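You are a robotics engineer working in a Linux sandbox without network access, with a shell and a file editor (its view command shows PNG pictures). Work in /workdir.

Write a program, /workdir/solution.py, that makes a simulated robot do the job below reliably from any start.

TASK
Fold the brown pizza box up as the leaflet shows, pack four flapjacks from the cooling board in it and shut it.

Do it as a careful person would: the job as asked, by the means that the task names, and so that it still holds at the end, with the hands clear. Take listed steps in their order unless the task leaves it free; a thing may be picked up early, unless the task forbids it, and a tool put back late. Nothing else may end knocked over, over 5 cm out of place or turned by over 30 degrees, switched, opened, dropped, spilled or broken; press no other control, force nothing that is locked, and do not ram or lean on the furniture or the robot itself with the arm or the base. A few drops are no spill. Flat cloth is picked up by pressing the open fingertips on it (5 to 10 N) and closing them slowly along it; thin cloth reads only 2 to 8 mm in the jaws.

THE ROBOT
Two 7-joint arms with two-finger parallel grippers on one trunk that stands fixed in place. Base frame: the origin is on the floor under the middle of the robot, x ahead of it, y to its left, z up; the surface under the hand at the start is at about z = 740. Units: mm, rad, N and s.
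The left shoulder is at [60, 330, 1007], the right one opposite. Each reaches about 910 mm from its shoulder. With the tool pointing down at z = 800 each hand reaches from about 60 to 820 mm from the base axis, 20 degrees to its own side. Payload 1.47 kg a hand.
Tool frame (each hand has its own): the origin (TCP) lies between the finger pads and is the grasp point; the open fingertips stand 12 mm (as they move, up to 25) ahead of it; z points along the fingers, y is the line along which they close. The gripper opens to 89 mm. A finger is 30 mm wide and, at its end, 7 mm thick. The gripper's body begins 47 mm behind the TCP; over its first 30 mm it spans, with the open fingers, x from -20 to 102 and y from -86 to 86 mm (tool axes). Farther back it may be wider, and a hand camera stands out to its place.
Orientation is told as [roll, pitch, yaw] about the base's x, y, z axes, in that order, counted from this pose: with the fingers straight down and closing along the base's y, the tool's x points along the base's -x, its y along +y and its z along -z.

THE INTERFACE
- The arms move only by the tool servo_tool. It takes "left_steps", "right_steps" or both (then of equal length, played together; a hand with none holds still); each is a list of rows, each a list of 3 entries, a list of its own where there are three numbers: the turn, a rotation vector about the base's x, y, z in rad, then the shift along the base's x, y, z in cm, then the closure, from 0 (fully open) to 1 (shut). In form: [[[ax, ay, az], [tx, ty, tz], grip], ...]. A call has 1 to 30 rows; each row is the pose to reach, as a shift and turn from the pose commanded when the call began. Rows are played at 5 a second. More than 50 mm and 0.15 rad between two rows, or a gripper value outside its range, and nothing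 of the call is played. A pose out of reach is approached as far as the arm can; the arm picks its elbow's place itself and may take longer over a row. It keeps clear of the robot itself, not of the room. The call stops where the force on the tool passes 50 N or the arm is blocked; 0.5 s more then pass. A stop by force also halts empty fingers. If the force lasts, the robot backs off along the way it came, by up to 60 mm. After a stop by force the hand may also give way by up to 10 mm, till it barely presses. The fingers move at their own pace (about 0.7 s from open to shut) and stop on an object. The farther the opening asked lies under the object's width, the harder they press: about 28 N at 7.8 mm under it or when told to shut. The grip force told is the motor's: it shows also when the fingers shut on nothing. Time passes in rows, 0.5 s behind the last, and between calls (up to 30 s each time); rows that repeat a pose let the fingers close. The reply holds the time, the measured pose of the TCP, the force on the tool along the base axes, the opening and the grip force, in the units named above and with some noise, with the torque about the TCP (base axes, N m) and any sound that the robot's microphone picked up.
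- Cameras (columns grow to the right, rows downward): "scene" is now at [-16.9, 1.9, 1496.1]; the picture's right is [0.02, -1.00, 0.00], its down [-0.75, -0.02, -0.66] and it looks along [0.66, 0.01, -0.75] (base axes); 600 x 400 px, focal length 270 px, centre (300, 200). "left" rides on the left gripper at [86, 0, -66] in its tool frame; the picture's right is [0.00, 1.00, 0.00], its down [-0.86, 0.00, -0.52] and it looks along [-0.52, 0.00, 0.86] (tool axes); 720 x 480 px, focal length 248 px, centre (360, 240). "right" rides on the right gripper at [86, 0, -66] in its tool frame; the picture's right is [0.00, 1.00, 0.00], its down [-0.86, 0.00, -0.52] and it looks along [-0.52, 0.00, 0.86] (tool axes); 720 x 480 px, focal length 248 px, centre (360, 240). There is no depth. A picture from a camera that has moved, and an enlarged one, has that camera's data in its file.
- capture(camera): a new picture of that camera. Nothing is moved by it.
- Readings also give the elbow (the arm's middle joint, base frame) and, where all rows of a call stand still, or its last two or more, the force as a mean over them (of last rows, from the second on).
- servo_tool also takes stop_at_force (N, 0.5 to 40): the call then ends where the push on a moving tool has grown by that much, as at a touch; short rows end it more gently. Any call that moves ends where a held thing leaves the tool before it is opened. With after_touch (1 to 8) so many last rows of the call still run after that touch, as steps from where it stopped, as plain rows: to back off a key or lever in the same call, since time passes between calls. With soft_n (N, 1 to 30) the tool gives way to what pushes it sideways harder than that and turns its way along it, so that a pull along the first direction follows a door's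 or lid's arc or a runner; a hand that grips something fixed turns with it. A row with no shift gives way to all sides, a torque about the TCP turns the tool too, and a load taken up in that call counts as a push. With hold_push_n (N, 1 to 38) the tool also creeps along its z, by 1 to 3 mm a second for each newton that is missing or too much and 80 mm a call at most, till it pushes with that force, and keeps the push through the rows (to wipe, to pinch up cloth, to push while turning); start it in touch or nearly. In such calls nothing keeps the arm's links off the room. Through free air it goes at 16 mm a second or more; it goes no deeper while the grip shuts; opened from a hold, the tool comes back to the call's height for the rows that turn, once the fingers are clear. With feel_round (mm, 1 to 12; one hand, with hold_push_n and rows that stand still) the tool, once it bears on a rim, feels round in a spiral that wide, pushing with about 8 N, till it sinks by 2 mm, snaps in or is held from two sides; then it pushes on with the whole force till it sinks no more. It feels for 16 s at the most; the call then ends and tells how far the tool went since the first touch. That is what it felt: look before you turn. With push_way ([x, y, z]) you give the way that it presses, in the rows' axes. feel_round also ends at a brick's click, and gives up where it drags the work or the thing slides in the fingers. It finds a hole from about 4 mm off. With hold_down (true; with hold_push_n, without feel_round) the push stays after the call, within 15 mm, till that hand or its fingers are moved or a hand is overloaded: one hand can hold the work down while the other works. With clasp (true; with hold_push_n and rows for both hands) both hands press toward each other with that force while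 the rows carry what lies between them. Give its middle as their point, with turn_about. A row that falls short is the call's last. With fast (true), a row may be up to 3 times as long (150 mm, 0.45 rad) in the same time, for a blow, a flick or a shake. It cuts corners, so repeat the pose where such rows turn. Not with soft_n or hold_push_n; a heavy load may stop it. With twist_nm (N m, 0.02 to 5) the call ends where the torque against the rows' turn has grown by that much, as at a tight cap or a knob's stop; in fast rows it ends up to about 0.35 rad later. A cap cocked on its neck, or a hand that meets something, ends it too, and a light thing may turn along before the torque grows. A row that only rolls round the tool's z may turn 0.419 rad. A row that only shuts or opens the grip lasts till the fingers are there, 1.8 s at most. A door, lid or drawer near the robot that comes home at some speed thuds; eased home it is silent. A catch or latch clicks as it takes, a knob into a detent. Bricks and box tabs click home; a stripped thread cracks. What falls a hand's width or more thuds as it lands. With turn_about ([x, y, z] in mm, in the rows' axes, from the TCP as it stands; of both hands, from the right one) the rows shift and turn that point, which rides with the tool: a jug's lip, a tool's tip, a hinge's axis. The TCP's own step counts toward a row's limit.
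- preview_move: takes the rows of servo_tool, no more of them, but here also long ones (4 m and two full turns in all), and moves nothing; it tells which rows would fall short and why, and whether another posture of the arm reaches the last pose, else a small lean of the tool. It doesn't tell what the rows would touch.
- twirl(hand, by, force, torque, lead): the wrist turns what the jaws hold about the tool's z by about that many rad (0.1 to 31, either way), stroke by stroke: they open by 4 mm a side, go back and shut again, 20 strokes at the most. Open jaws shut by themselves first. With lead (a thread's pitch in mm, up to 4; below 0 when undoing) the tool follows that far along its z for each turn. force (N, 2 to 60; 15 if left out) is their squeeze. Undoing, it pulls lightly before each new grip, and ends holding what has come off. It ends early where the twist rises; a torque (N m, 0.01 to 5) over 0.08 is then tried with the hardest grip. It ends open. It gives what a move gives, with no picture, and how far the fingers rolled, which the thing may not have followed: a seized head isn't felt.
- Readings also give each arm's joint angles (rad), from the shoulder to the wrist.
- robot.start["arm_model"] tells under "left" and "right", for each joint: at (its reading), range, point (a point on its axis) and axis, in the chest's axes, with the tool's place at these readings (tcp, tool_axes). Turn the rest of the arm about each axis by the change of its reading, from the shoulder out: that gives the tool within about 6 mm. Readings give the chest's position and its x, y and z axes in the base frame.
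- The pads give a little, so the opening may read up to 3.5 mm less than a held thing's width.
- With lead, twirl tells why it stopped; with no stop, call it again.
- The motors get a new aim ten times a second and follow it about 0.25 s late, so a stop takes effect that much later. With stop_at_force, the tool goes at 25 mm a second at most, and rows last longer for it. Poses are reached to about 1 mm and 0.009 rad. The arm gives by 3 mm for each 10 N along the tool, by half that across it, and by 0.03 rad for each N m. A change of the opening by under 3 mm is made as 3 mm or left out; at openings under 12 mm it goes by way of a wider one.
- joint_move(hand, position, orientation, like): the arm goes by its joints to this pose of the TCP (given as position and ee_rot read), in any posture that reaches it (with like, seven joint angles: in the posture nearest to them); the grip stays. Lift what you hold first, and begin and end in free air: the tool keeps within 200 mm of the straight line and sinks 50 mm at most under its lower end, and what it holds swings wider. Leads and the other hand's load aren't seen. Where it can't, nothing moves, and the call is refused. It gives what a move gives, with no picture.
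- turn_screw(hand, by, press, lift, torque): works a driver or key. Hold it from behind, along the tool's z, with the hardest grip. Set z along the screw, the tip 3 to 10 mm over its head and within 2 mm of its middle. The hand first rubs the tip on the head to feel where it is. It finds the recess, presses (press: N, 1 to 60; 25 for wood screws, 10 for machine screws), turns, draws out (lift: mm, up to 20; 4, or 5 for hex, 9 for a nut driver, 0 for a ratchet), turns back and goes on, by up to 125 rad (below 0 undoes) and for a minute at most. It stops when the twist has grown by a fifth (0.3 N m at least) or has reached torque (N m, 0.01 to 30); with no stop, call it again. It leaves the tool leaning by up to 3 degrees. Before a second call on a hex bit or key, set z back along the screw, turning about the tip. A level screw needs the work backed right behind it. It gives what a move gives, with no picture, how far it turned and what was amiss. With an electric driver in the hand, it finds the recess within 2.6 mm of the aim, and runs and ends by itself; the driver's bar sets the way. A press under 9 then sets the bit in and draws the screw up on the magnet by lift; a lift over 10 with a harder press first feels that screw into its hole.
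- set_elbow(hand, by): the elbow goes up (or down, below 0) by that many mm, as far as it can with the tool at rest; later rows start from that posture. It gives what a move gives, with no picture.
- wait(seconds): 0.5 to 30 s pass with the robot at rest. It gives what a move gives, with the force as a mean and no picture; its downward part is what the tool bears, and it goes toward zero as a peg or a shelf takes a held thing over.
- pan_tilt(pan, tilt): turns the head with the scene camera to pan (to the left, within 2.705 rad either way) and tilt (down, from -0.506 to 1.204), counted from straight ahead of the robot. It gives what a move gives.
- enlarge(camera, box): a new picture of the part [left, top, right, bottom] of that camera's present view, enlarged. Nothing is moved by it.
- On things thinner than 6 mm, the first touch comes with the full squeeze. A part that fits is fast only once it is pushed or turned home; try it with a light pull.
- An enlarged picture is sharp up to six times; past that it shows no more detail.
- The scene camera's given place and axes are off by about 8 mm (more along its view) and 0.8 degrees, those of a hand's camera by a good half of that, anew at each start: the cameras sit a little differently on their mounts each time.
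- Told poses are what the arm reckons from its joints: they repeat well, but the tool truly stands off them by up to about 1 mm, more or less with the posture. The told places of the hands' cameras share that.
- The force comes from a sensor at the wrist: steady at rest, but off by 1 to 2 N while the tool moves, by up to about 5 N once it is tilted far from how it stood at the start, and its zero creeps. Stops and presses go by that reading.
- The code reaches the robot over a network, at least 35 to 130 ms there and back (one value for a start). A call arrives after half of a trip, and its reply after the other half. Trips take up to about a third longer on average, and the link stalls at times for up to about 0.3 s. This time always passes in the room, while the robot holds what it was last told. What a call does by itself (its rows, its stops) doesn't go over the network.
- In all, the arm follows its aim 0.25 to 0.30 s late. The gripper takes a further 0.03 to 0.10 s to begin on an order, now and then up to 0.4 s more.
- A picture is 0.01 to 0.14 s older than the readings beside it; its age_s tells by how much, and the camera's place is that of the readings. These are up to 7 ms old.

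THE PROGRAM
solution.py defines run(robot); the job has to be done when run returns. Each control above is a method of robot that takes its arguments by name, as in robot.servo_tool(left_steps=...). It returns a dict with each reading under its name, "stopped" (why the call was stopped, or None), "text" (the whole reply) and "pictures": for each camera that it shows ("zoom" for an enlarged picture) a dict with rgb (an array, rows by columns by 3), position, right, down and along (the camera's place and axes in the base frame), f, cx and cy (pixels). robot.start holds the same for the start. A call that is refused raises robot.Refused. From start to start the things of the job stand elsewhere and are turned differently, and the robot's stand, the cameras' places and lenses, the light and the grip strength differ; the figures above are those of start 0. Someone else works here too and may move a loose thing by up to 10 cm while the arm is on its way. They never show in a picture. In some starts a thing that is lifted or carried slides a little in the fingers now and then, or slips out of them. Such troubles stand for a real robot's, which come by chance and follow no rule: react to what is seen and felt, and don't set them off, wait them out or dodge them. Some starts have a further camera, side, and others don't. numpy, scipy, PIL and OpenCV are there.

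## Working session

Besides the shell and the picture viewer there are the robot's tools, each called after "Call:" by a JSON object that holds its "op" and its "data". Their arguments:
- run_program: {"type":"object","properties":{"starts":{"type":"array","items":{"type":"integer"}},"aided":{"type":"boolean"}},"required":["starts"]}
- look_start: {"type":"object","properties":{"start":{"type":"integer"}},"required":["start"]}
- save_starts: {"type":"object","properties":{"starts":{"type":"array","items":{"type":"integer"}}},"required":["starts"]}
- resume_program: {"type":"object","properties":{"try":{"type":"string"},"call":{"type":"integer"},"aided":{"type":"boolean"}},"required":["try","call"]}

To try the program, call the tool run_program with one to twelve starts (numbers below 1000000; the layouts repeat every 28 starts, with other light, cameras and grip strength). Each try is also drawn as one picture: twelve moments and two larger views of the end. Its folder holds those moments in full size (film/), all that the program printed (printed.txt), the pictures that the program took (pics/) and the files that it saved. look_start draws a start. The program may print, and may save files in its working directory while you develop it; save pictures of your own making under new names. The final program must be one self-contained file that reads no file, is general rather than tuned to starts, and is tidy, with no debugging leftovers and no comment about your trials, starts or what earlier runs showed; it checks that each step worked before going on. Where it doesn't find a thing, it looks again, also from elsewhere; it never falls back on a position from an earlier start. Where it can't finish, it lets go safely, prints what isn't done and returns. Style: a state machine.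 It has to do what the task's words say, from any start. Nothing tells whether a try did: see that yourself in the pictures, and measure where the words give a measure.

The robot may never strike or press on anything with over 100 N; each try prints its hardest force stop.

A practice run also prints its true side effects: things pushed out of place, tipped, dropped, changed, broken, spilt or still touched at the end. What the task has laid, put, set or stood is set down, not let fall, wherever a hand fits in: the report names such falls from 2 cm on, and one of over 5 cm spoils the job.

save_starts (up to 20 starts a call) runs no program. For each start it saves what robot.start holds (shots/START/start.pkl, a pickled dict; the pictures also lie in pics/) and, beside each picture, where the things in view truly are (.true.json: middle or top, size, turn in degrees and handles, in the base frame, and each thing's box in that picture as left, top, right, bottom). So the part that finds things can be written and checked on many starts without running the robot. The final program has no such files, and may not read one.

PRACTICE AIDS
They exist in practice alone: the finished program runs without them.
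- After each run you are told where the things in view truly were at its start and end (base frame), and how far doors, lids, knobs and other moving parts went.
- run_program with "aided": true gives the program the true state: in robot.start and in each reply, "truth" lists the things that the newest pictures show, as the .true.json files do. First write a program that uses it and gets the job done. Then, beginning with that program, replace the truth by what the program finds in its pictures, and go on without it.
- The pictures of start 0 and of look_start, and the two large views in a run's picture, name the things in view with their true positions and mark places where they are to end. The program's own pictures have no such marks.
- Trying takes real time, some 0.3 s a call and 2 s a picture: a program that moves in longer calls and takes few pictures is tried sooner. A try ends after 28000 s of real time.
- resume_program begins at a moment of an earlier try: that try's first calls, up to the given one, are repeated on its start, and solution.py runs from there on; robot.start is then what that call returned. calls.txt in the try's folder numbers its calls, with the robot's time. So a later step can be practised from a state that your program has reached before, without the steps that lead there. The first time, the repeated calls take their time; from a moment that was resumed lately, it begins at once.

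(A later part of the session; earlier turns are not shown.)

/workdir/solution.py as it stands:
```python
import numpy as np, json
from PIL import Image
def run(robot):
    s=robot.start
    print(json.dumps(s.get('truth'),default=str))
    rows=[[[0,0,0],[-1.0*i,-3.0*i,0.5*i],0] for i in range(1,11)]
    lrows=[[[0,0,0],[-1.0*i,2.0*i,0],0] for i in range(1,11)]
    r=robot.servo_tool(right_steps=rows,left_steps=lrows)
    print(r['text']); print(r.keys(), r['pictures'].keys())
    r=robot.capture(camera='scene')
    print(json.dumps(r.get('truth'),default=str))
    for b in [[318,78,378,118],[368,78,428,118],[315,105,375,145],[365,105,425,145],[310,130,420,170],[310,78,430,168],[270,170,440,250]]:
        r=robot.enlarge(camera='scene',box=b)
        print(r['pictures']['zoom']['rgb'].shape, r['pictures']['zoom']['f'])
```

View /workdir/runs/003_start0/pics/009_zoom.png

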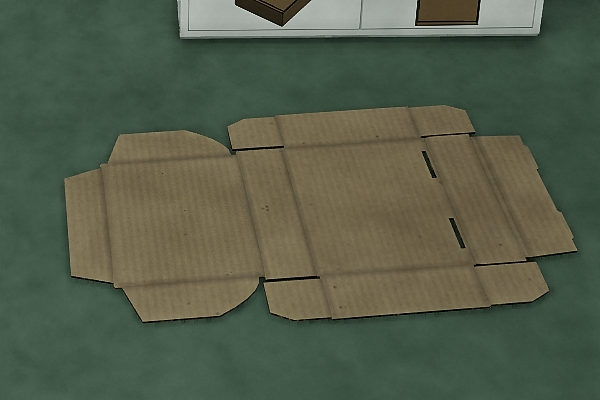

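```bash
cd /workdir; mkdir -p dev; cat > dev/lib.py <<'E'
import json, math
import numpy as np
from scipy.spatial.transform import Rotation as Rot
R0 = np.diag([-1.0, 1.0, -1.0])
def rx(d): return Rot.from_euler('x', d, degrees=True).as_matrix()
def ry(d): return Rot.from_euler('y', d, degrees=True).as_matrix()
def rz(d): return Rot.from_euler('z', d, degrees=True).as_matrix()
def V(*a): return np.array(a, float)
def rotv(v): return Rot.from_rotvec(v).as_matrix()
def logr(R): return Rot.from_matrix(R).as_rotvec()
def gw(w): return float(np.clip(1 - w / 88.8, 0, 1))
np.set_printoptions(precision=1, suppress=True, linewidth=200)
class Bot:
    def __init__(s, robot):
        s.r = robot; s.last = robot.start
        s.cmd = {}
        for h in ('left', 'right'):
            p, R = s.meas(h)
            s.cmd[h] = [p, R, gw(s.last[h + '_width']) if s.last[h + '_width'] > 1.5 else 1.0]
        s.parts = {}
        s.note(s.last)
    def note(s, r):
        for t in r.get('truth') or []:
            if t['name'] != 'flapjack': s.parts[t['name'].replace('brown pizza box', '').strip() or 'box'] = dict(t, t=r['time_s'])
    def meas(s, h):
        return np.array(s.last[h + '_position'], float), Rot.from_euler('xyz', s.last[h + '_ee_rot']).as_matrix() @ R0
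    def F(s, h): return np.array(s.last[h + '_force'], float)
    def path(s, h, wps, v, w):
        p, R, g = s.cmd[h]; out = []
        for wp in wps:
            p1 = p if wp[0] is None else np.array(wp[0], float)
            R1 = R if len(wp) < 2 or wp[1] is None else wp[1]
            g1 = g if len(wp) < 3 or wp[2] is None else wp[2]
            rv = logr(R1 @ R.T)
            n = max(1, int(np.ceil(max(np.linalg.norm(p1 - p) / v, np.linalg.norm(rv) / w) - 1e-6)))
            for i in range(1, n + 1):
                out.append((p + (p1 - p) * i / n, rotv(rv * i / n) @ R, g1))
            p, R, g = p1, R1, g1
        return out
    def go(s, left=None, right=None, v=40, w=0.13, **kw):
        P = {h: s.path(h, x, v, w) for h, x in (('left', left), ('right', right)) if x}
        n = max(len(x) for x in P.values())
        for h in P: P[h] += [P[h][-1]] * (n - len(P[h]))
        for k in range(0, n, 30):
            a = {}
            for h in P:
                p, R, g = s.cmd[h]
                a[h + '_steps'] = [[logr(R1 @ R.T).tolist(), ((p1 - p) / 10).tolist(), float(g1)] for p1, R1, g1 in P[h][k:k + 30]]
            s.last = s.r.servo_tool(**a, **kw)
            for h in P:
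                s.cmd[h] = list(P[h][k:k + 30][-1])
                p, R = s.meas(h)
                if s.last['stopped'] or 'hold_push_n' in kw or 'soft_n' in kw:
                    s.cmd[h][0] = p
                    if s.last['stopped'] or 'soft_n' in kw: s.cmd[h][1] = R
                elif np.linalg.norm(p - s.cmd[h][0]) > 6:
                    print('  off', h, p, s.cmd[h][0], s.extra())
                    s.cmd[h][0] = p; s.cmd[h][1] = R
            if s.last['stopped']:
                print('  stopped:', s.last['stopped']); break
            e = s.extra()
            if e: print('  ', e)
        return s.last
    def extra(s):
        return ' | '.join(l for l in s.last['text'].split('\n') if not l.startswith(('time_s', 'left_', 'right_', 'chest', 'head pan', 'left joints', 'right joints')))
    def show(s, tag='', hands=('left', 'right')):
        print(tag, 't=%.1f' % s.last['time_s'], *[f"{h[0]}: p{s.meas(h)[0]} F{s.F(h)} w{s.last[h+'_width']}" for h in hands])
    def cap(s, cam):
        r = s.r.capture(camera=cam); s.note(r); return r['pictures'][cam]
    def zoom(s, cam, box):
        r = s.r.enlarge(camera=cam, box=[float(x) for x in box]); s.note(r); s.zr = r; return r['pictures']['zoom']
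def proj(c, P):
    d = np.asarray(P, float) - c['position']
    z = d @ c['along']
    return np.stack([c['cx'] + c['f'] * (d @ c['right']) / z, c['cy'] + c['f'] * (d @ c['down']) / z], -1)
def boxframe(b):
    t = b.parts['box']; R = rz(t['yaw']); c = V(t['centre'][0], t['centre'][1], 740)
    return (lambda x, y, z=0: c + R @ V(x, y, z)), R
E
cat > dev/e1.py <<'E'
def run(robot):
    b = Bot(robot)
    B, RB = boxframe(b)
    b.go(left=[(V(330, 400, 1050),)], right=[(V(480, -500, 1000),)])
    sc = b.cap('scene')
    # camera straight down
    Rd = RB @ ry(31) @ R0
    print(Rd @ V(-0.516, 0, 0.857))
    for y, h in ((60, 290), (-110, 150), (100, 150), (230, 150)):
        p = B(0, y, h) - Rd @ V(86, 0, -66)
        b.go(right=[(p, Rd, 0)]); b.show()
        c = b.cap('right')
        print([t['name'][16:] for t in robot.capture(camera='scene')['truth']])
        if h > 200:
            for bx in ([120, 100, 380, 273], [340, 100, 600, 273], [120, 220, 380, 393], [340, 220, 600, 393]):
                b.zoom('right', bx); print([t['name'][16:] for t in b.zr['truth']])
    # look at the fingers with the other hand
    b.go(right=[(V(450, -20, 950), R0, 0)], left=[(V(420, 230, 1000), R0, 0)])
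    Rl = rx(-59) @ rz(-90) @ R0
    Rl = Rot.from_matrix(Rl).as_matrix()
    print(Rl @ V(-0.516, 0, 0.857))
    sc = b.cap('scene')
    for g in (0, 0.6, 1):
        b.go(right=[(None, None, g)] * 4); b.show()
        u = proj(sc, b.meas('right')[0] + V(0, 0, 30))
        b.zoom('scene', [u[0] - 60, u[1] - 40, u[0] + 60, u[1] + 40])
    # touch the table
    for g in (1, 0.8, 0.5, 0):
        b.go(right=[(V(420, -100, 790), R0, g), (V(420, -100, 770), R0, g)])
        b.go(right=[(V(420, -100, 745), R0, g)], v=2, stop_at_force=4); b.show('touch %s' % g, ['right'])
        print(b.last['text'][:400])
        b.go(right=[(V(420, -100, 790),)]); b.show('up', ['right'])
E
cat > mk.sh <<'E'
#!/bin/bash
cd /workdir; cat dev/lib.py "$@" > solution.py
E
chmod +x mk.sh; ./mk.sh dev/e1.py
```

```text
(no output)
```

Call:
{"op": "run_program", "data": {"starts": [0], "aided": true}}

```text
start 0: the program crashed; ended at 3 s after 2 calls; force stops 0; side effects: none; picture: runs/004_start0/film.png
truly, at the start (base frame, mm): brown pizza box middle [599.0, -243.0, 741.0], turned 6.0 degrees; flapjack middle [563.0, 287.0, 759.0], turned -95.0 degrees; brown pizza box inside top [598.0, -241.0, 743.0], turned 6.0 degrees; flapjack middle [717.0, 285.0, 759.0], turned -92.0 degrees; flapjack middle [485.0, 264.0, 759.0], turned -88.0 degrees; flapjack middle [639.0, 262.0, 759.0], turned -85.0 degrees; brown pizza box left back ear middle [483.0, -155.0, 741.0], turned to 0.0 degrees (shut 90.0, open 0.0); brown pizza box left lid wing middle [482.0, -55.0, 741.0], turned to 0.0 degrees (shut 90.0, open 0.0); brown pizza box left side middle [493.0, -255.0, 741.0], turned to -0.0 degrees (shut 90.0, open 0.0); brown pizza box back wall middle [588.0, -143.0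, 741.0], turned to -0.0 degrees (shut 90.0, open 0.0); brown pizza box lid middle [577.0, -48.0, 741.0], turned to 0.0 degrees (shut 90.0, open 0.0); brown pizza box left front ear middle [505.0, -356.0, 741.0], turned to -0.0 degrees (shut 90.0, open 0.0); brown pizza box lid flap middle [567.0, 42.0, 741.0], turned to 0.0 degrees (shut 90.0, open 0.0); brown pizza box right back ear middle [692.0, -132.0, 741.0], turned to 0.0 degrees (shut 90.0, open 0.0); brown pizza box front wall middle [610.0, -343.0, 741.0], turned to -0.0 degrees (shut 90.0, open 0.0); brown pizza box right lid wing middle [672.0, -35.0, 741.0], turned to 0.0 degrees (shut 90.0, open 0.0)
truly, at the end (base frame, mm): brown pizza box middle [599.0, -243.0, 741.0], turned 6.0 degrees; flapjack middle [563.0, 287.0, 759.0], turned -95.0 degrees; brown pizza box inside top [598.0, -241.0, 743.0], turned 6.0 degrees; flapjack middle [717.0, 285.0, 759.0], turned -92.0 degrees; flapjack middle [485.0, 264.0, 759.0], turned -88.0 degrees; flapjack middle [639.0, 262.0, 759.0], turned -85.0 degrees; brown pizza box left front ear middle [505.0, -356.0, 741.0], turned to -0.0 degrees (shut 90.0, open 0.0); brown pizza box inner wall middle [615.0, -397.0, 741.0], turned to 0.0 degrees (shut 90.0, open 0.0); brown pizza box wall top middle [612.0, -370.0, 741.0], turned to -0.0 degrees (shut 90.0, open 0.0); brown pizza box front wall middle [610.0, -343.0, 741.0], turned to -0.0 degrees (shut 90.0, open 0.0); brown pizza box left side middle [493.0, -255.0, 741.0], turned to -0.0 degrees (shut 90.0, open 0.0); brown pizza box right front ear middle [715.0, -333.0, 741.0], turned to -0.0 degrees (shut 90.0, open 0.0); cooling board middle [601.0, 275.0, 745.0], turned -91.0 degrees; brown pizza box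 left back ear middle [483.0, -155.0, 741.0], turned to 0.0 degrees (shut 90.0, open 0.0); brown pizza box right side middle [704.0, -231.0, 741.0], turned to -0.0 degrees (shut 90.0, open 0.0)
truly, parts that move: brown pizza box left back ear turns from 90 (shut) to 0 (open) degrees: 0 at the start, 0 to 0 on the way, 0 at the end; brown pizza box left lid wing turns from 90 (shut) to 0 (open) degrees: 0 at the start, 0 to 0 on the way, 0 at the end; brown pizza box left side turns from 90 (shut) to 0 (open) degrees: -0 at the start, -0 to -0 on the way, -0 at the end; brown pizza box back wall turns from 90 (shut) to 0 (open) degrees: -0 at the start, -0 to -0 on the way, -0 at the end; brown pizza box lid turns from 90 (shut) to 0 (open) degrees: 0 at the start, 0 to 0 on the way, 0 at the end; brown pizza box left front ear turns from 90 (shut) to 0 (open) degrees: -0 at the start, -0 to -0 on the way, -0 at the end; brown pizza box lid flap turns from 90 (shut) to 0 (open) degrees: 0 at the start, 0 to 0 on the way, 0 at the end; brown pizza box right back ear turns from 90 (shut) to 0 (open) degrees: 0 at the start, 0 to 0 on the way, 0 at the end
Traceback (most recent call last):
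  File "solution.py", line 83, in run
    sc = b.cap('scene')
  File "solution.py", line 69, in cap
    r = s.r.capture(camera=cam); s.note(r); return r['pictures'][cam]
                                 ~~~~~~^^^
  File "solution.py", line 24, in note
    if t['name'] != 'flapjack': s.parts[t['name'].replace('brown pizza box', '').strip() or 'box'] = dict(t, t=r['time_s'])
                                                                                                               ~^^^^^^^^^^
KeyError: 'time_s'
```

```bash
cd /workdir; sed -i "s/dict(t, t=r\['time_s'\])/dict(t, t=s.last['time_s'])/" dev/lib.py; ./mk.sh dev/e1.py
```

```text
(no output)
```

Call:
{"op": "run_program", "data": {"starts": [0], "aided": true}}

```text
start 0: the program ran to its end; ended at 36 s after 38 calls; force stops 0; side effects: none; picture: runs/005_start0/film.png
truly, at the start (base frame, mm): brown pizza box middle [599.0, -243.0, 741.0], turned 6.0 degrees; flapjack middle [563.0, 287.0, 759.0], turned -95.0 degrees; brown pizza box inside top [598.0, -241.0, 743.0], turned 6.0 degrees; flapjack middle [717.0, 285.0, 759.0], turned -92.0 degrees; flapjack middle [485.0, 264.0, 759.0], turned -88.0 degrees; flapjack middle [639.0, 262.0, 759.0], turned -85.0 degrees; brown pizza box left back ear middle [483.0, -155.0, 741.0], turned to 0.0 degrees (shut 90.0, open 0.0); brown pizza box left lid wing middle [482.0, -55.0, 741.0], turned to 0.0 degrees (shut 90.0, open 0.0); brown pizza box left side middle [493.0, -255.0, 741.0], turned to -0.0 degrees (shut 90.0, open 0.0); brown pizza box back wall middle [588.0, -143.0, 741.0], turned to -0.0 degrees (shut 90.0, open 0.0); brown pizza box lid middle [577.0, -48.0, 741.0], turned to 0.0 degrees (shut 90.0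, open 0.0); brown pizza box left front ear middle [505.0, -356.0, 741.0], turned to -0.0 degrees (shut 90.0, open 0.0); brown pizza box lid flap middle [567.0, 42.0, 741.0], turned to 0.0 degrees (shut 90.0, open 0.0); brown pizza box right back ear middle [692.0, -132.0, 741.0], turned to 0.0 degrees (shut 90.0, open 0.0); brown pizza box front wall middle [610.0, -343.0, 741.0], turned to -0.0 degrees (shut 90.0, open 0.0); brown pizza box right lid wing middle [672.0, -35.0, 741.0], turned to 0.0 degrees (shut 90.0, open 0.0)
truly, at the end (base frame, mm): brown pizza box middle [599.0, -243.0, 741.0], turned 6.0 degrees; flapjack middle [563.0, 287.0, 759.0], turned -95.0 degrees; brown pizza box inside top [598.0, -241.0, 743.0], turned 6.0 degrees; flapjack middle [717.0, 285.0, 759.0], turned -92.0 degrees; flapjack middle [485.0, 264.0, 759.0], turned -88.0 degrees; flapjack middle [639.0, 262.0, 759.0], turned -85.0 degrees; brown pizza box left lid wing middle [482.0, -55.0, 741.0], turned to 0.0 degrees (shut 90.0, open 0.0); brown pizza box left back ear middle [483.0, -155.0, 741.0], turned to 0.0 degrees (shut 90.0, open 0.0); brown pizza box lid middle [577.0, -48.0, 741.0], turned to 0.0 degrees (shut 90.0, open 0.0); brown pizza box left side middle [493.0, -255.0, 741.0], turned to -0.0 degrees (shut 90.0, open 0.0); brown pizza box back wall middle [588.0, -143.0, 741.0], turned to -0.0 degrees (shut 90.0, open 0.0); brown pizza box lid flap middle [567.0, 42.0, 741.0], turned to 0.0 degrees (shut 90.0, open 0.0); brown pizza box right lid wing middle [672.0, -35.0, 741.0], turned to 0.0 degrees (shut 90.0, open 0.0); brown pizza box left front ear middle [505.0, -356.0, 741.0], turned to -0.0 degrees (shut 90.0, open 0.0); brown pizza box right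 back ear middle [692.0, -132.0, 741.0], turned to 0.0 degrees (shut 90.0, open 0.0); brown pizza box front wall middle [610.0, -343.0, 741.0], turned to -0.0 degrees (shut 90.0, open 0.0)
truly, parts that move: brown pizza box left back ear turns from 90 (shut) to 0 (open) degrees: 0 at the start, 0 to 0 on the way, 0 at the end; brown pizza box left lid wing turns from 90 (shut) to 0 (open) degrees: 0 at the start, 0 to 0 on the way, 0 at the end; brown pizza box left side turns from 90 (shut) to 0 (open) degrees: -0 at the start, -0 to -0 on the way, -0 at the end; brown pizza box back wall turns from 90 (shut) to 0 (open) degrees: -0 at the start, -0 to -0 on the way, -0 at the end; brown pizza box lid turns from 90 (shut) to 0 (open) degrees: 0 at the start, 0 to 0 on the way, 0 at the end; brown pizza box left front ear turns from 90 (shut) to 0 (open) degrees: -0 at the start, -0 to -0 on the way, -0 at the end; brown pizza box lid flap turns from 90 (shut) to 0 (open) degrees: 0 at the start, 0 to 0 on the way, 0 at the end; brown pizza box right back ear turns from 90 (shut) to 0 (open) degrees: 0 at the start, 0 to 0 on the way, 0 at the end
ot: [0.0, 0.0, 0.0]
left_force: [-0.2, -0.1, 0.2]
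left_torque: [0.01, -0.04, 0.0]
left_width: 88.8
left_grip_force: 0.1
left_joint angles: [0.904, -0.412, -0.55, 2.285, -0.225, 1.222, -2.67]
left_elbow: [34.1, 406.9, 1293.1]
right_position: [419.7, -99.7, 764.4]
right_ee_rot: [-0.004, 0.002, 0.003]
right_force: [0.0, -0.4, 0.5]
right_torq
up t=23.5 r: p[419.9 -99.7 789.8] F[ 0.1 -0.5  0.2] w0.0
  stopped: stopped in row 5 (right hand): the force on the tool changed by as much as was asked; the commanded pose now lies on the row's line, as far along as the tool got
touch 0.8 t=26.2 r: p[419.7 -99.7 765.3] F[ 0.  -0.4  0.5] w18.0
time_s: 26.2
left_position: [419.5, 230.3, 1000.3]
left_ee_rot: [0.0, 0.0, 0.0]
left_force: [-0.3, -0.1, 0.3]
left_torque: [0.01, -0.04, 0.01]
left_width: 88.8
left_grip_force: 0.0
left_joint angles: [0.904, -0.412, -0.55, 2.285, -0.225, 1.222, -2.67]
left_elbow: [34.1, 406.9, 1293.1]
right_position: [419.7, -99.7, 765.3]
right_ee_rot: [0.005, 0.002, 0.003]
right_force: [0.0, -0.4, 0.5]
right_torq
up t=27.0 r: p[ 419.4 -100.2  790. ] F[-0.1 -0.5 -0.2] w18.0
  stopped: stopped in row 6 (right hand): the force on the tool changed by as much as was asked; the commanded pose now lies on the row's line, as far along as the tool got
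touch 0.5 t=29.8 r: p[419.7 -99.6 763.6] F[-0.1 -0.9  0.9] w44.8
time_s: 29.8
left_position: [419.5, 230.3, 1000.3]
left_ee_rot: [0.0, 0.0, 0.0]
left_force: [-0.1, -0.2, 0.4]
left_torque: [0.03, -0.03, 0.01]
left_width: 88.8
left_grip_force: 0.0
left_joint angles: [0.904, -0.412, -0.55, 2.285, -0.225, 1.222, -2.67]
left_elbow: [34.1, 406.9, 1293.1]
right_position: [419.7, -99.6, 763.6]
right_ee_rot: [-0.002, 0.0, -0.002]
right_force: [-0.1, -0.9, 0.9]
right_tor
up t=30.6 r: p[ 420.5 -100.8  790.3] F[ 0.1 -0.4  0. ] w44.8
  stopped: stopped in row 12 (right hand): the force on the tool changed by as much as was asked; the commanded pose now lies on the row's line, as far along as the tool got
touch 0 t=34.6 r: p[ 420.7 -100.4  752.4] F[-0.3 -0.9  0.7] w88.8
time_s: 34.6
left_position: [419.5, 230.3, 1000.3]
left_ee_rot: [0.0, 0.0, 0.0]
left_force: [-0.1, -0.2, 0.5]
left_torque: [0.02, -0.03, 0.01]
left_width: 88.8
left_grip_force: 0.0
left_joint angles: [0.904, -0.412, -0.55, 2.285, -0.225, 1.222, -2.67]
left_elbow: [34.1, 406.9, 1293.1]
right_position: [420.7, -100.4, 752.4]
right_ee_rot: [-0.002, 0.0, -0.002]
right_force: [-0.3, -0.9, 0.7]
right_to
up t=35.5 r: p[ 420.  -100.6  789.8] F[ 0.7 -0.6 -0.1] w88.8
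```

```bash
cd /workdir; head -34 runs/005_start0/printed.txt | cut -c1-330; ls runs/005_start0/pics/*.png; cat > mont.py <<'E'
import sys,glob
from PIL import Image, ImageDraw
# usage: mont.py out cols scale files...
out,cols,sc=sys.argv[1],int(sys.argv[2]),float(sys.argv[3]); fs=sys.argv[4:]
ims=[Image.open(f).convert('RGB') for f in fs]
w=int(max(i.width for i in ims)*sc); h=int(max(i.height for i in ims)*sc)
W=Image.new('RGB',(w*cols,h*((len(ims)+cols-1)//cols)))
for k,(im,f) in enumerate(zip(ims,fs)):
    im=im.resize((w,h),Image.LANCZOS); ImageDraw.Draw(im).text((3,3),f.split('/')[-1][:-4],fill=(255,255,0))
    W.paste(im,(w*(k%cols),h*(k//cols)))
W.save(out)
E
python3 mont.py pics/m.png 2 1 runs/005_start0/pics/0[0-2][1-9]_right.png runs/005_start0/pics/010_right.png 2>&1 | tail -1
```

```text
[ 0.  0. -1.]
  off right [ 618.  -210.   935.7] [ 632.2 -179.2  929.1] right hand out of reach, approached as far as the arm can: row 10 (row 10: joint 1 at its end (1 is at the shoulder); short by 35.0 mm and 0.052 rad)
   right hand out of reach, approached as far as the arm can: row 10 (row 10: joint 1 at its end (1 is at the shoulder); short by 35.0 mm and 0.052 rad)
 t=5.7 l: p[ 330.   400.2 1050.1] F[ 0.1 -0.2  0.4] w88.8 r: p[ 618.  -210.   935.7] F[0.3 0.  0.1] w88.8
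['', '', 'inside', '', '', '', 'back wall', 'right side', 'right back ear', 'left side', 'front wall', 'left back ear', 'right front ear', 'wall top', 'lid', 'right lid wing']
['', '', 'inside', '', '', '', 'back wall', 'right side', 'right back ear', 'left side', 'front wall', 'left back ear', 'right front ear', 'wall top', 'lid', 'right lid wing']
['', '', 'inside', '', '', '', 'back wall', 'right side', 'right back ear', 'left side', 'front wall', 'left back ear', 'right front ear', 'wall top', 'lid', 'right lid wing']
['', '', 'inside', '', '', '', 'back wall', 'right side', 'right back ear', 'left side', 'front wall', 'left back ear', 'right front ear', 'wall top', 'lid', 'right lid wing']
['', '', 'inside', '', '', '', 'back wall', 'right side', 'right back ear', 'left side', 'front wall', 'left back ear', 'right front ear', 'wall top', 'lid', 'right lid wing']
  off right [ 646.1 -340.2  798.2] [ 650.  -348.2  789.1] right hand out of reach, approached as far as the arm can: row 6 (row 6: joint 7 at its end (1 is at the shoulder); short by 13.0 mm and 0.0 rad)
   right hand out of reach, approached as far as the arm can: row 6 (row 6: joint 7 at its end (1 is at the shoulder); short by 13.0 mm and 0.0 rad)
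 t=8.2 l: p[ 329.9  400.4 1050. ] F[ 0.  -0.1  0.2] w88.8 r: p[ 646.1 -340.2  798.2] F[ 0.1  0.1 -0.4] w88.8
['', '', 'inside', '', '', '', 'front wall', 'wall top', 'inner wall', 'right front ear', 'right side', 'left front ear', 'left side', 'back wall', 'right back ear', 'left back ear']
  off right [ 631.9 -206.6  792.2] [ 628.1 -139.4  789.1] right hand out of reach, approached as far as the arm can: row 5 (row 5: joint 1 at its end (1 is at the shoulder); short by 34.0 mm and 0.0 rad)
   right hand out of reach, approached as far as the arm can: row 5 (row 5: joint 1 at its end (1 is at the shoulder); short by 34.0 mm and 0.0 rad)
 t=10.1 l: p[ 329.8  400.5 1050. ] F[-0.1 -0.1  0.3] w88.8 r: p[ 631.9 -206.6  792.2] F[-0.1 -0.4 -0.1] w88.8
['', '', 'inside', '', '', '', 'right side', 'back wall', 'right back ear', 'front wall', 'left side', 'right front ear', 'left back ear', 'wall top', 'lid', 'right lid wing']
  off right [ 628.  -188.2  791.4] [614.5 -10.1 789.1] right hand out of reach, approached as far as the arm can: row 1 (row 1: joint 1 at its end (1 is at the shoulder); short by 20.0 mm and 0.0 rad)
   right hand out of reach, approached as far as the arm can: row 1 (row 1: joint 1 at its end (1 is at the shoulder); short by 20.0 mm and 0.0 rad)
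 t=11.2 l: p[ 329.9  400.4 1050.1] F[-0.1  0.   0.2] w88.8 r: p[ 628.  -188.2  791.4] F[ 0.3 -0.3 -0.1] w88.8
['', '', 'inside', '', '', '', 'back wall', 'right back ear', 'right side', 'lid', 'left back ear', 'left side', 'front wall', 'right lid wing', 'right front ear', 'wall top']
[ 0. -1.  0.]
 t=15.2 l: p[ 419.5  230.3 1000.3] F[-0.1 -0.2  0.3] w88.8 r: p[449.7 -20.  950.4] F[-0.2  0.  -0.5] w88.8
 t=17.1 l: p[ 419.5  230.3 1000.3] F[-0.1 -0.2  0.3] w88.8 r: p[449.7 -20.  950.5] F[-0.1  0.  -0.5] w35.6
 t=19.1 l: p[ 419.5  230.3 1000.3] F[-0.1 -0.2  0.2] w88.8 r: p[449.6 -20.  950.5] F[-0.2 -0.1 -0.5] w0.0
  stopped: stopped in row 5 (right hand): the force on the tool changed by as much as was asked; the commanded pose now lies on the row's line, as far along as the tool got
touch 1 t=22.7 r: p[419.7 -99.7 764.4] F[ 0.  -0.4  0.5] w0.0
time_s: 22.7
left_position: [419.5, 230.3, 1000.3]
left_ee_rot: [0.0, 0.0, 0.0]
left_force: [-0.2, -0.1, 0.2]
left_torque: [0.01, -0.04, 0.0]
left_width: 88.8
left_grip_force: 0.1
runs/005_start0/pics/000_left.png
runs/005_start0/pics/000_right.png
runs/005_start0/pics/000_scene.png
runs/005_start0/pics/002_scene.png
runs/005_start0/pics/004_right.png
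runs/005_start0/pics/005_scene.png
runs/005_start0/pics/006_zoom.png
runs/005_start0/pics/007_zoom.png
runs/005_start0/pics/008_zoom.png
runs/005_start0/pics/009_zoom.png
runs/005_start0/pics/011_right.png
runs/005_start0/pics/012_scene.png
runs/005_start0/pics/014_right.png
runs/005_start0/pics/015_scene.png
runs/005_start0/pics/017_right.png
runs/005_start0/pics/018_scene.png
runs/005_start0/pics/020_scene.png
runs/005_start0/pics/022_zoom.png
runs/005_start0/pics/024_zoom.png
runs/005_start0/pics/027_zoom.png
FileNotFoundError: [Errno 2] No such file or directory: 'runs/005_start0/pics/010_right.png'
```

```bash
cd /workdir; P=runs/005_start0/pics; python3 mont.py pics/m.png 2 1 $P/004_right.png $P/011_right.png $P/014_right.png $P/022_zoom.png $P/024_zoom.png $P/027_zoom.png; python3 - <<'E'
import pickle,numpy as np
for s in range(28):
    d=pickle.load(open(f'/workdir/shots/{s}/start.pkl','rb'))
    print(s,d['left_position'],d['left_joint angles'],d['right_position'],d['right_joint angles'], round(d['pictures']['scene']['f']), round(d['pictures']['left']['f']), d['pictures'].get('side',{}).get('position'))
E
```

```text
0 [408.6, 217.3, 1065.9] [0.648, -0.4, -0.272, 2.133, -0.106, 1.396, -2.726] [438.1, -148.6, 1015.4] [1.454, -0.328, -0.892, 2.101, -0.265, 1.262, -2.468] 270 248 None
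1 [434.8, 158.7, 1023.1] [0.693, -0.23, -0.239, 2.115, -0.058, 1.25, -2.663] [425.5, -181.5, 1028.0] [1.426, -0.473, -0.862, 2.142, -0.365, 1.339, -2.431] 228 248 [8478.3 2826.  2288.2]
2 [389.6, 338.0, 1053.2] [1.031, -0.773, -0.733, 2.239, -0.485, 1.536, -2.66] [451.1, -101.9, 977.1] [0.454, -0.059, 0.073, 2.079, 0.003, 1.122, -2.618] 265 248 None
3 [457.9, 285.7, 1057.5] [1.201, -0.475, -0.878, 2.046, -0.363, 1.419, -2.707] [447.6, -117.0, 1009.6] [0.648, -0.117, -0.138, 2.046, -0.017, 1.213, -2.625] 274 248 None
4 [411.1, 211.4, 1081.7] [0.929, -0.419, -0.478, 2.068, -0.188, 1.454, -2.632] [438.1, -148.3, 1009.6] [1.454, -0.323, -0.895, 2.114, -0.265, 1.244, -2.47] 312 248 None
5 [486.6, 222.5, 990.8] [1.66, -0.45, -1.236, 2.079, -0.447, 1.25, -2.534] [429.0, -174.8, 1064.4] [1.463, -0.456, -0.857, 2.025, -0.34, 1.435, -2.431] 240 248 [   77.8 -1042.8  1965. ]
6 [455.2, 221.5, 992.5] [1.401, -0.433, -0.991, 2.182, -0.38, 1.23, -2.555] [438.5, -149.7, 996.0] [1.456, -0.319, -0.909, 2.149, -0.269, 1.206, -2.471] 230 248 [7262.9 2253.2 2276.8]
7 [444.5, 126.6, 1047.6] [0.714, -0.154, -0.211, 1.97, -0.033, 1.321, -2.628] [391.4, -248.0, 1072.7] [1.314, -0.717, -0.74, 2.154, -0.461, 1.56, -2.424] 283 248 None
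8 [438.3, 230.7, 1008.0] [1.337, -0.511, -0.904, 2.199, -0.41, 1.299, -2.525] [373.0, -119.5, 1073.1] [1.08, -0.379, -0.398, 2.079, -0.147, 1.417, -2.41] 245 248 None
9 [470.4, 435.1, 1008.3] [-1.133, -0.262, 0.801, 2.107, 0.199, 1.225, 2.723] [454.3, -89.8, 994.3] [0.449, -0.044, 0.098, 2.011, 0.005, 1.173, -2.597] 240 248 [7280.4 2405.7 2271.6]
10 [482.1, 421.9, 983.5] [-1.501, -0.377, 1.152, 2.126, 0.368, 1.201, 2.625] [502.7, -103.4, 1042.5] [0.106, 0.066, 0.38, 1.751, -0.026, 1.33, -2.649] 281 248 [  105.9 -1239.5  2049. ]
11 [415.9, 201.6, 1076.3] [0.661, -0.354, -0.258, 2.07, -0.091, 1.415, -2.712] [462.5, -190.5, 1010.2] [1.738, -0.562, -1.157, 2.072, -0.524, 1.351, -2.37] 296 248 [-106.8  367.6 2148.7]
12 [410.5, 213.2, 1079.0] [1.477, -0.644, -0.829, 2.061, -0.459, 1.552, -2.372] [384.3, -75.2, 1057.2] [0.71, -0.227, -0.038, 2.021, -0.009, 1.347, -2.468] 265 248 [7602.3 2431.9 2231.8]
13 [369.7, 278.2, 1082.1] [0.922, -0.674, -0.52, 2.204, -0.311, 1.546, -2.632] [449.0, -112.5, 1056.9] [0.646, -0.117, -0.127, 1.909, -0.016, 1.347, -2.618] 249 248 None
14 [462.4, 268.4, 974.1] [1.45, -0.565, -1.112, 2.217, -0.532, 1.246, -2.546] [448.2, -113.9, 975.3] [0.49, -0.087, 0.017, 2.114, 0.002, 1.115, -2.634] 287 248 [ -114.4 -1423.2  2004. ]
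15 [479.2, 235.3, 988.0] [1.6, -0.489, -1.192, 2.114, -0.478, 1.258, -2.527] [422.4, -188.6, 1070.1] [1.433, -0.503, -0.827, 2.039, -0.367, 1.468, -2.433] 292 248 [   24.5 -1813.2  2048.6]
16 [400.4, 232.0, 1051.9] [0.635, -0.447, -0.286, 2.208, -0.126, 1.367, -2.74] [514.2, -169.9, 984.4] [-1.042, 0.597, 1.656, 1.923, -0.616, 1.326, -2.342] 282 248 None
17 [428.5, 318.2, 1038.9] [1.196, -0.679, -0.874, 2.175, -0.506, 1.461, -2.635] [482.8, -126.6, 1047.6] [0.37, -0.037, 0.077, 1.85, 0.003, 1.326, -2.695] 271 248 [  42.2  474.9 2185.7]
18 [451.7, 334.5, 995.0] [-1.052, -0.478, 0.894, 2.232, 0.387, 1.248, 2.794] [457.6, -68.4, 1041.9] [0.492, -0.012, 0.089, 1.84, 0.002, 1.314, -2.56] 298 248 [7632.2 1908.5 2286.3]
19 [440.1, 231.7, 1041.5] [1.239, -0.461, -0.81, 2.115, -0.335, 1.367, -2.588] [444.7, -128.9, 1040.3] [0.82, -0.161, -0.312, 1.995, -0.051, 1.3, -2.616] 227 248 [  171.6 -1073.4  2067.2]
20 [346.0, 610.4, 1014.2] [-0.716, -0.258, -0.054, 2.173, -0.016, 1.227, 2.379] [439.7, -144.7, 995.4] [1.457, -0.298, -0.909, 2.14, -0.251, 1.199, -2.478] 267 248 None
21 [434.3, 347.1, 1056.0] [-0.998, -0.525, 0.745, 2.128, 0.351, 1.424, 2.763] [457.3, -70.6, 983.9] [0.501, 0.005, 0.079, 1.986, 0.0, 1.15, -2.562] 228 248 None
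22 [471.4, 176.6, 986.4] [0.696, -0.119, -0.326, 2.108, -0.042, 1.147, -2.751] [462.7, -292.8, 1023.3] [1.19, -0.454, -0.922, 2.122, -0.37, 1.323, -2.726] 252 248 None
23 [540.3, 352.1, 1004.7] [1.745, -0.731, -1.401, 1.866, -0.724, 1.461, -2.646] [445.1, -127.5, 979.7] [0.721, -0.126, -0.227, 2.14, -0.031, 1.124, -2.632] 246 248 None
24 [286.5, 660.2, 1042.0] [-0.49, -0.293, -0.419, 2.098, -0.12, 1.316, 2.279] [447.9, -116.9, 1059.2] [0.651, -0.126, -0.138, 1.915, -0.017, 1.353, -2.623] 272 248 [   7.7 1239.5 2101.1]
25 [451.3, 294.4, 992.4] [1.316, -0.597, -1.016, 2.222, -0.52, 1.302, -2.602] [379.7, -94.8, 1075.1] [0.869, -0.283, -0.201, 2.016, -0.056, 1.403, -2.456] 249 248 None
26 [414.7, 205.3, 1015.6] [0.663, -0.36, -0.283, 2.244, -0.103, 1.246, -2.71] [441.6, -137.5, 1015.7] [1.009, -0.192, -0.501, 2.079, -0.096, 1.234, -2.594] 259 248 [  -60.3 -1718.2  2155.6]
27 [372.8, 323.8, 1073.7] [1.349, -1.009, -0.764, 2.192, -0.639, 1.759, -2.402] [453.5, -93.1, 1045.3] [0.449, -0.07, 0.091, 1.892, 0.005, 1.318, -2.604] 301 248 [7321.8 2152.  2291.7]
```

View /workdir/pics/m.png

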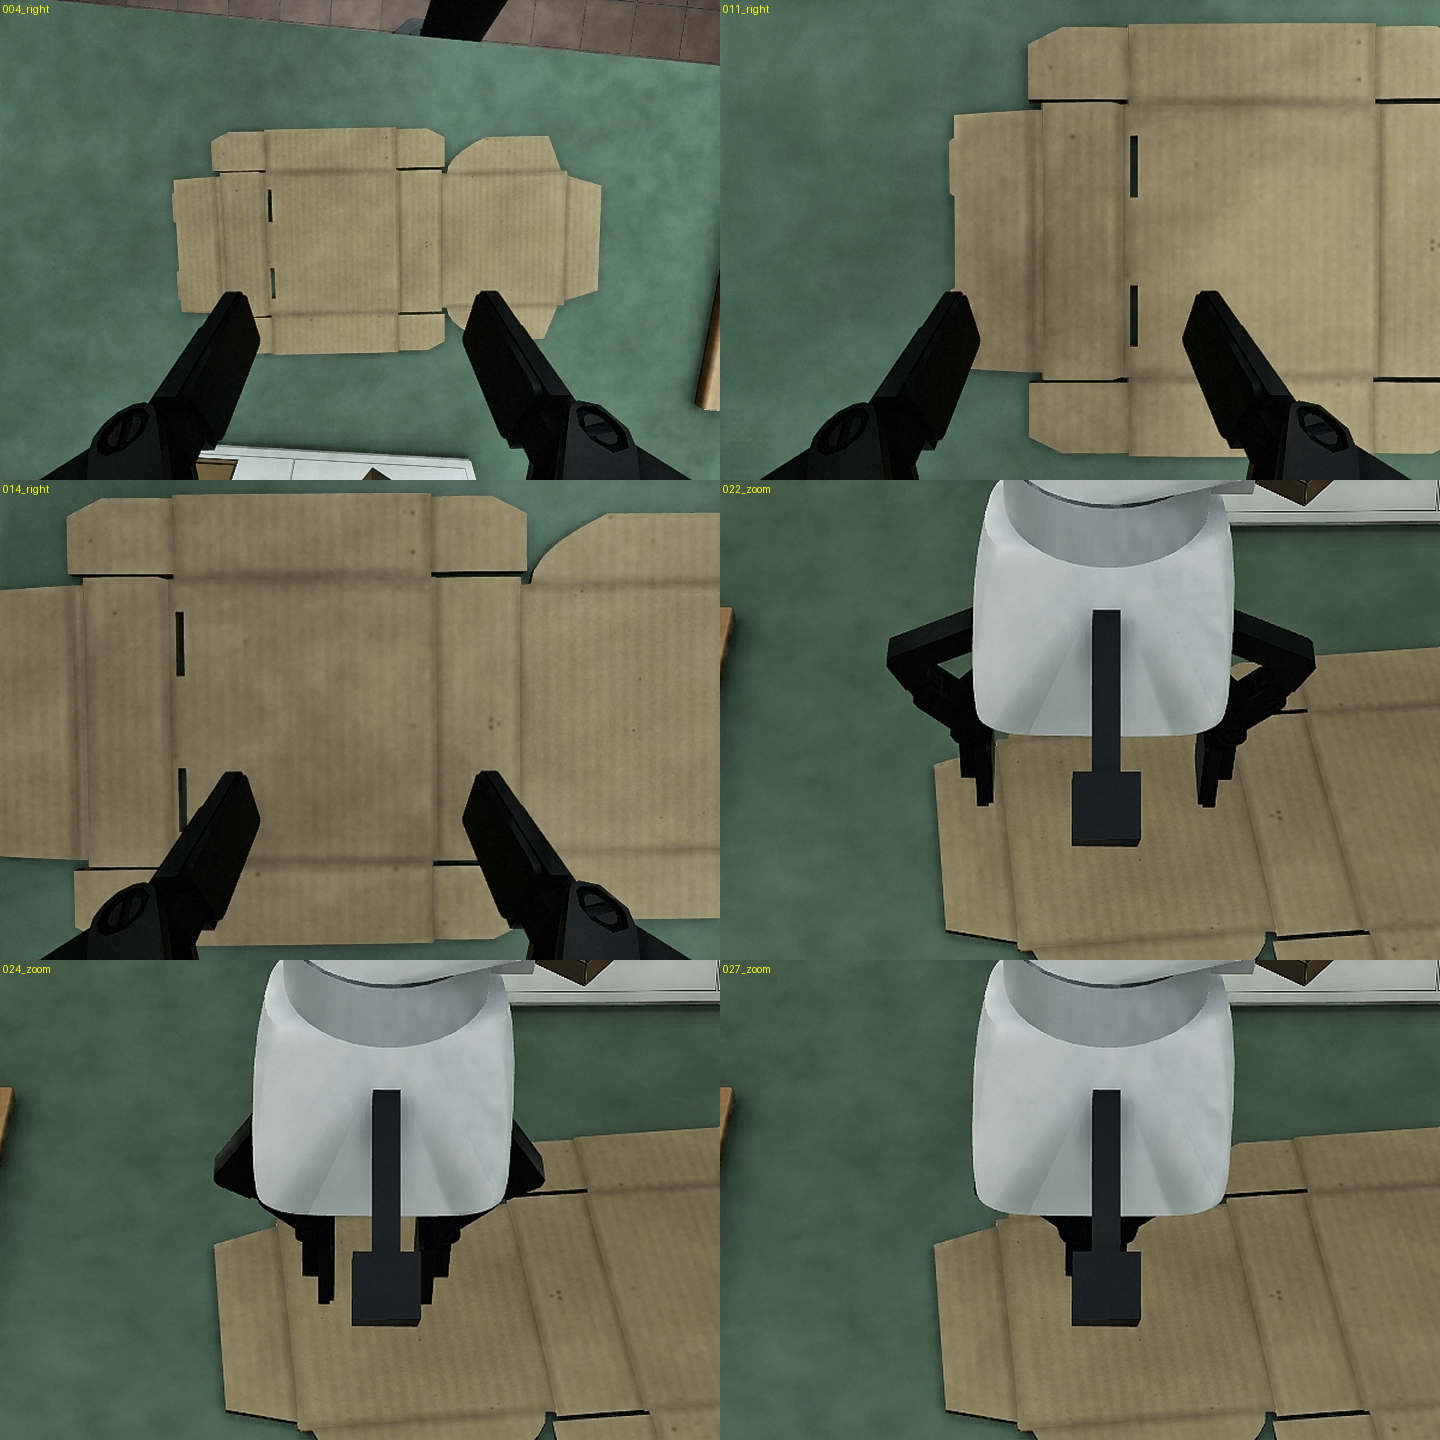

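```bash
cd /workdir; cat > ortho.py <<'E'
import json,sys,numpy as np,cv2
exec(open('dev/lib.py').read())
def load(f):
    c=json.load(open(f[:-4]+'.json')); c={k:(np.array(v) if isinstance(v,list) else v) for k,v in c.items()}
    c['rgb']=cv2.imread(f)[:,:,::-1].copy(); return c
def ortho(c,centre,yaw,xr,yr,s,z):
    xs=np.arange(xr[0],xr[1],1/s); ys=np.arange(yr[0],yr[1],1/s)
    Y,X=np.meshgrid(ys,xs)
    R=rz(yaw); P=np.stack([X,Y,0*X],-1)@R.T+V(centre[0],centre[1],z)
    u=proj(c,P).astype(np.float32)-0.5
    return cv2.remap(c['rgb'],u[...,0],u[...,1],cv2.INTER_CUBIC)
if __name__=='__main__':
    s=3
    im=ortho(load('runs/005_start0/pics/004_right.png'),(598.7,-243),6.3,(-150,150),(-200,330),s,743)
    for f in ('006','007','008','009'):
        z=ortho(load(f'runs/005_start0/pics/{f}_zoom.png'),(598.7,-243),6.3,(-150,150),(-200,330),s,743)
        m=cv2.erode((z.sum(2)>0).astype(np.uint8),np.ones((7,7)))>0; im[m]=z[m]
    im=np.ascontiguousarray(im)
    for y in range(-200,330,20):
        cv2.line(im,((y+200)*s,0),((y+200)*s,15),(255,255,255),1); cv2.putText(im,str(y),((y+200)*s-10,28),0,0.35,(255,255,0))
    for x in range(-140,150,20):
        cv2.line(im,(0,(x+150)*s),(15,(x+150)*s),(255,255,255),1); cv2.putText(im,str(x),(18,(x+150)*s+4),0,0.35,(255,255,0))
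    cv2.imwrite('pics/o.png',im[:,:,::-1])
E
python3 ortho.py
```

```text
(no output)
```

View /workdir/pics/o.png

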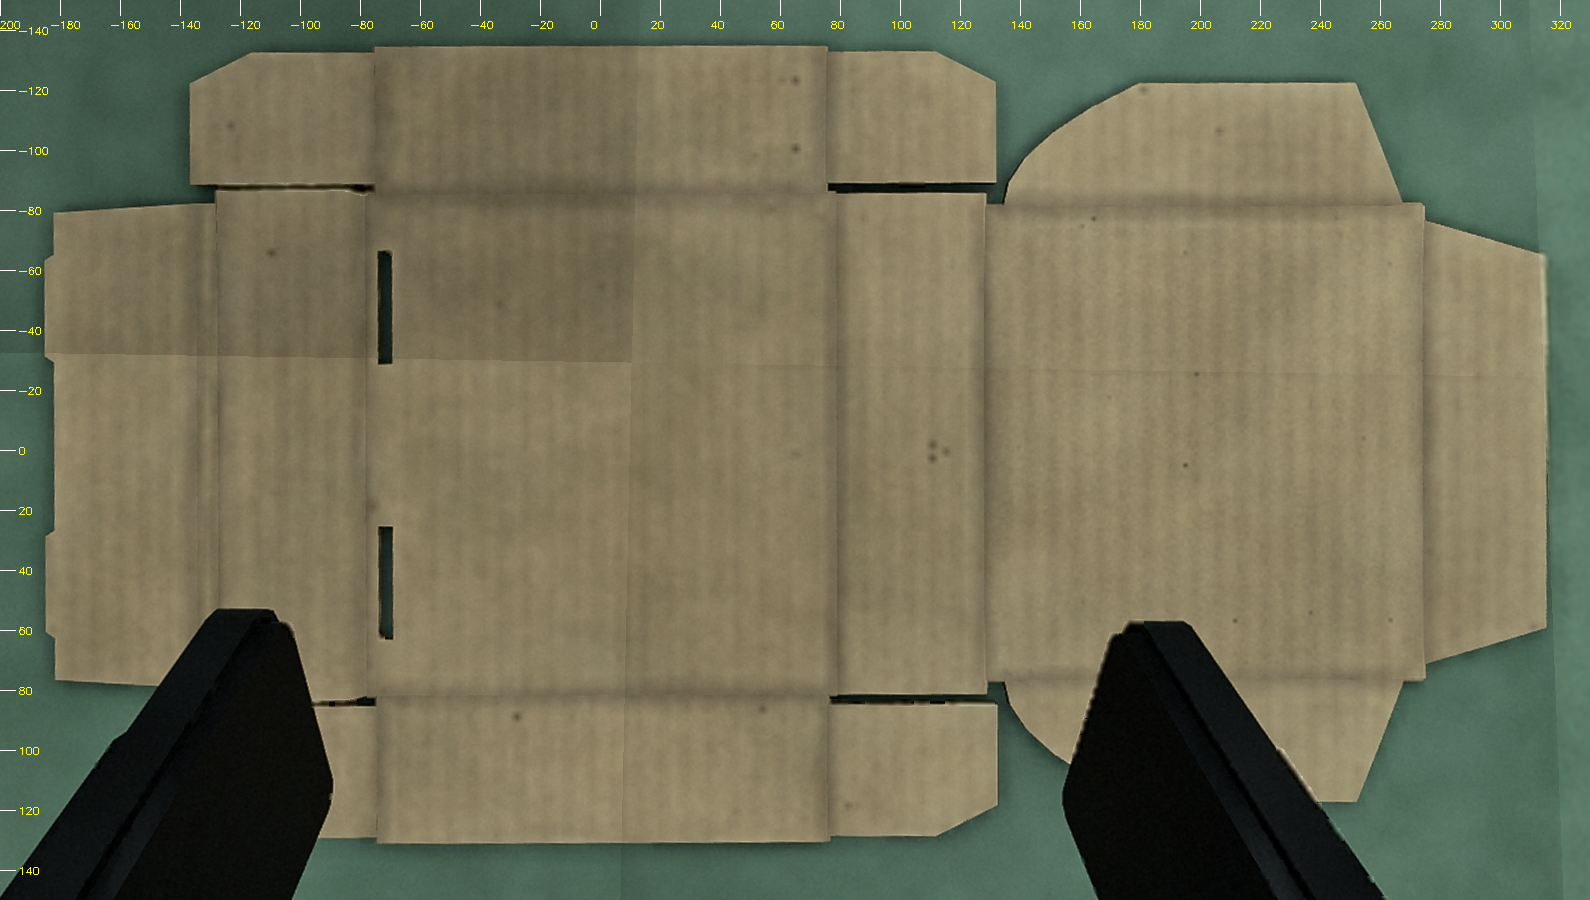

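```bash
cd /workdir; cat >> dev/lib.py <<'E'
class Arm:
    def __init__(s, m):
        s.q0 = np.array(m['at']); s.pt = np.array(m['point']); s.ax = np.array(m['axis'])
        s.ax /= np.linalg.norm(s.ax, axis=1)[:, None]
        s.lo, s.hi = np.array(m['range']).T
        s.tcp = np.array(m['tcp']); s.R = np.array(m['tool_axes']).T
    def fk(s, q):
        R = np.eye(3); t = V(0, 0, 1007); pts = []; axs = []
        Rs = Rot.from_rotvec(s.ax * (q - s.q0)[:, None]).as_matrix()
        for i in range(7):
            pts.append(R @ s.pt[i] + t); axs.append(R @ s.ax[i])
            t = t + R @ (s.pt[i] - Rs[i] @ s.pt[i]); R = R @ Rs[i]
        return R @ s.tcp + t, R @ s.R, np.array(pts), np.array(axs)
    def ik(s, p, R, q, pref=None, it=60):
        q = np.array(q, float)
        for k in range(it):
            pp, RR, pts, axs = s.fk(q)
            e = np.r_[(p - pp) / 300, logr(R @ RR.T)]
            J = np.vstack([np.cross(axs, pp - pts).T / 300, axs.T])
            Ji = J.T @ np.linalg.inv(J @ J.T + 1e-3 * np.eye(6))
            dq = Ji @ e
            if pref is not None and k < it - 10:
                dq += (np.eye(7) - Ji @ J) @ (0.3 * V(1, 1, 1, 0, 0.5, 0, 0) * (pref - q))
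            elif np.linalg.norm(e) < 1e-4: break
            q = q + dq * min(1, 0.4 / (np.abs(dq).max() + 1e-9))
            q[:6] = np.clip(q[:6], s.lo[:6], s.hi[:6])
        q[6] = (q[6] + np.pi) % (2 * np.pi) - np.pi
        return q, np.linalg.norm(e)
PREF = V(-0.6, 0.7, 1.2, 1.7, -0.6, 1.2, 0)
def tool(cam, lean_dir=0, lean=0):
    ax = V(-math.sin(math.radians(lean_dir)), math.cos(math.radians(lean_dir)), 0)
    return rotv(ax * math.radians(lean)) @ rz(cam - 180) @ R0
def jm(b, h, p, R):
    q, e = Arm(b.r.start['arm_model'][h] if 'arm_model' in b.r.start else ARM[h]).ik(p, R, PREF, PREF)
    b.last = b.r.joint_move(hand=h, position=list(map(float, p)), orientation=Rot.from_matrix(R @ R0.T).as_euler('xyz').tolist(), like=q.tolist())
    b.cmd[h][0], b.cmd[h][1] = np.array(p, float), R
    print('jm', h, np.round(q, 2).tolist(), round(e, 3), b.last[h + '_joint angles'], b.extra())
def ang(b, cam='scene', zoom=None):
    b.seen = {}
    r = b.r.capture(camera=cam); b.note(r)
    s = ' '.join(f"{t['name'][16:]}={t['now']:.0f}" for t in r['truth'] if 'now' in t)
    t = b.parts['box']; print('   ', s, '| box', t['centre'], t['yaw'], t['tilt'])
    if zoom:
        c = r['pictures'][cam]; u = proj(c, V(*t['centre']) + V(0, 0, 20)); k = zoom
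        b.zoom(cam, [u[0] - k, u[1] - k / 1.5, u[0] + k, u[1] + k / 1.5])
E
python3 - <<'E'
import pickle
d=pickle.load(open('/workdir/shots/0/start.pkl','rb'))
open('/workdir/dev/lib.py','a').write('ARM = '+repr(d['arm_model'])+'\n')
E
cat > dev/e2.py <<'E'
def run(robot):
    b = Bot(robot)
    B, RB = boxframe(b)
    Rr = RB @ tool(90); Rl = RB @ tool(-90, -90, 30)
    jm(b, 'left', V(450, 200, 950), Rl)
    jm(b, 'right', V(450, -200, 950), Rr)
    tip = lambda p, R: p - R @ V(0, 0, 24.5)
    b.go(left=[(tip(B(0, -50, 60), Rl), Rl, 1), (tip(B(0, -50, 16), Rl), Rl, 1)], right=[(tip(B(142, 30, 60), Rr), Rr, 1), (tip(B(142, 30, 8), Rr), Rr, 1)])
    b.go(left=[(tip(B(0, -50, 0), Rl), Rl, 1)], v=2, stop_at_force=4); b.show('left touch')
    b.go(left=[(b.cmd['left'][0] - V(0, 0, 5),)], v=2); b.show('left press')
    b.go(right=[(tip(B(142, 30, -5), Rr), Rr, 1)], v=2, stop_at_force=3); b.show('right touch')
    z0 = b.meas('right')[0][2] - 24.5 - 740
    b.go(right=[(tip(B(142, 30, z0 + 0.7), Rr),)]); b.show()
    b.go(right=[(tip(B(130, 30, z0 + 0.7), Rr),)], v=1, stop_at_force=3); b.show('edge')
    x0 = (RB.T @ (b.meas('right')[0] - B(0, 0, 0)))[0]; print('x0', x0, 'z0', z0)
    ang(b, zoom=70)
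    for th in (0, 5, 10, 20, 40, 60):
        t = math.radians(th)
        b.go(right=[(tip(B(x0 - 1.0 - 48.5 * (1 - math.cos(t)), 30, z0 + 0.7 + min(30, 48.5 * math.sin(t))), Rr),)], v=2); b.show(str(th))
        ang(b)
    for x in (100, 88.5):
        b.go(right=[(tip(B(x, 30, 30), Rr),)], v=3); b.show(str(x)); ang(b, zoom=70)
    b.go(right=[(tip(B(135, 30, 30), Rr),)], v=5); b.show(str(x)); ang(b, zoom=70)
    b.last = robot.wait(seconds=10); ang(b)
    for x in (75, 60):
        b.go(right=[(tip(B(x, 30, 30), Rr),)], v=3); b.show(str(x)); ang(b, zoom=70)
        b.go(right=[(tip(B(135, 30, 30), Rr),)], v=5); b.show(str(x)); ang(b)
    b.last = robot.wait(seconds=20); ang(b, zoom=70)
E
./mk.sh dev/e2.py
```

```text
(no output)
```

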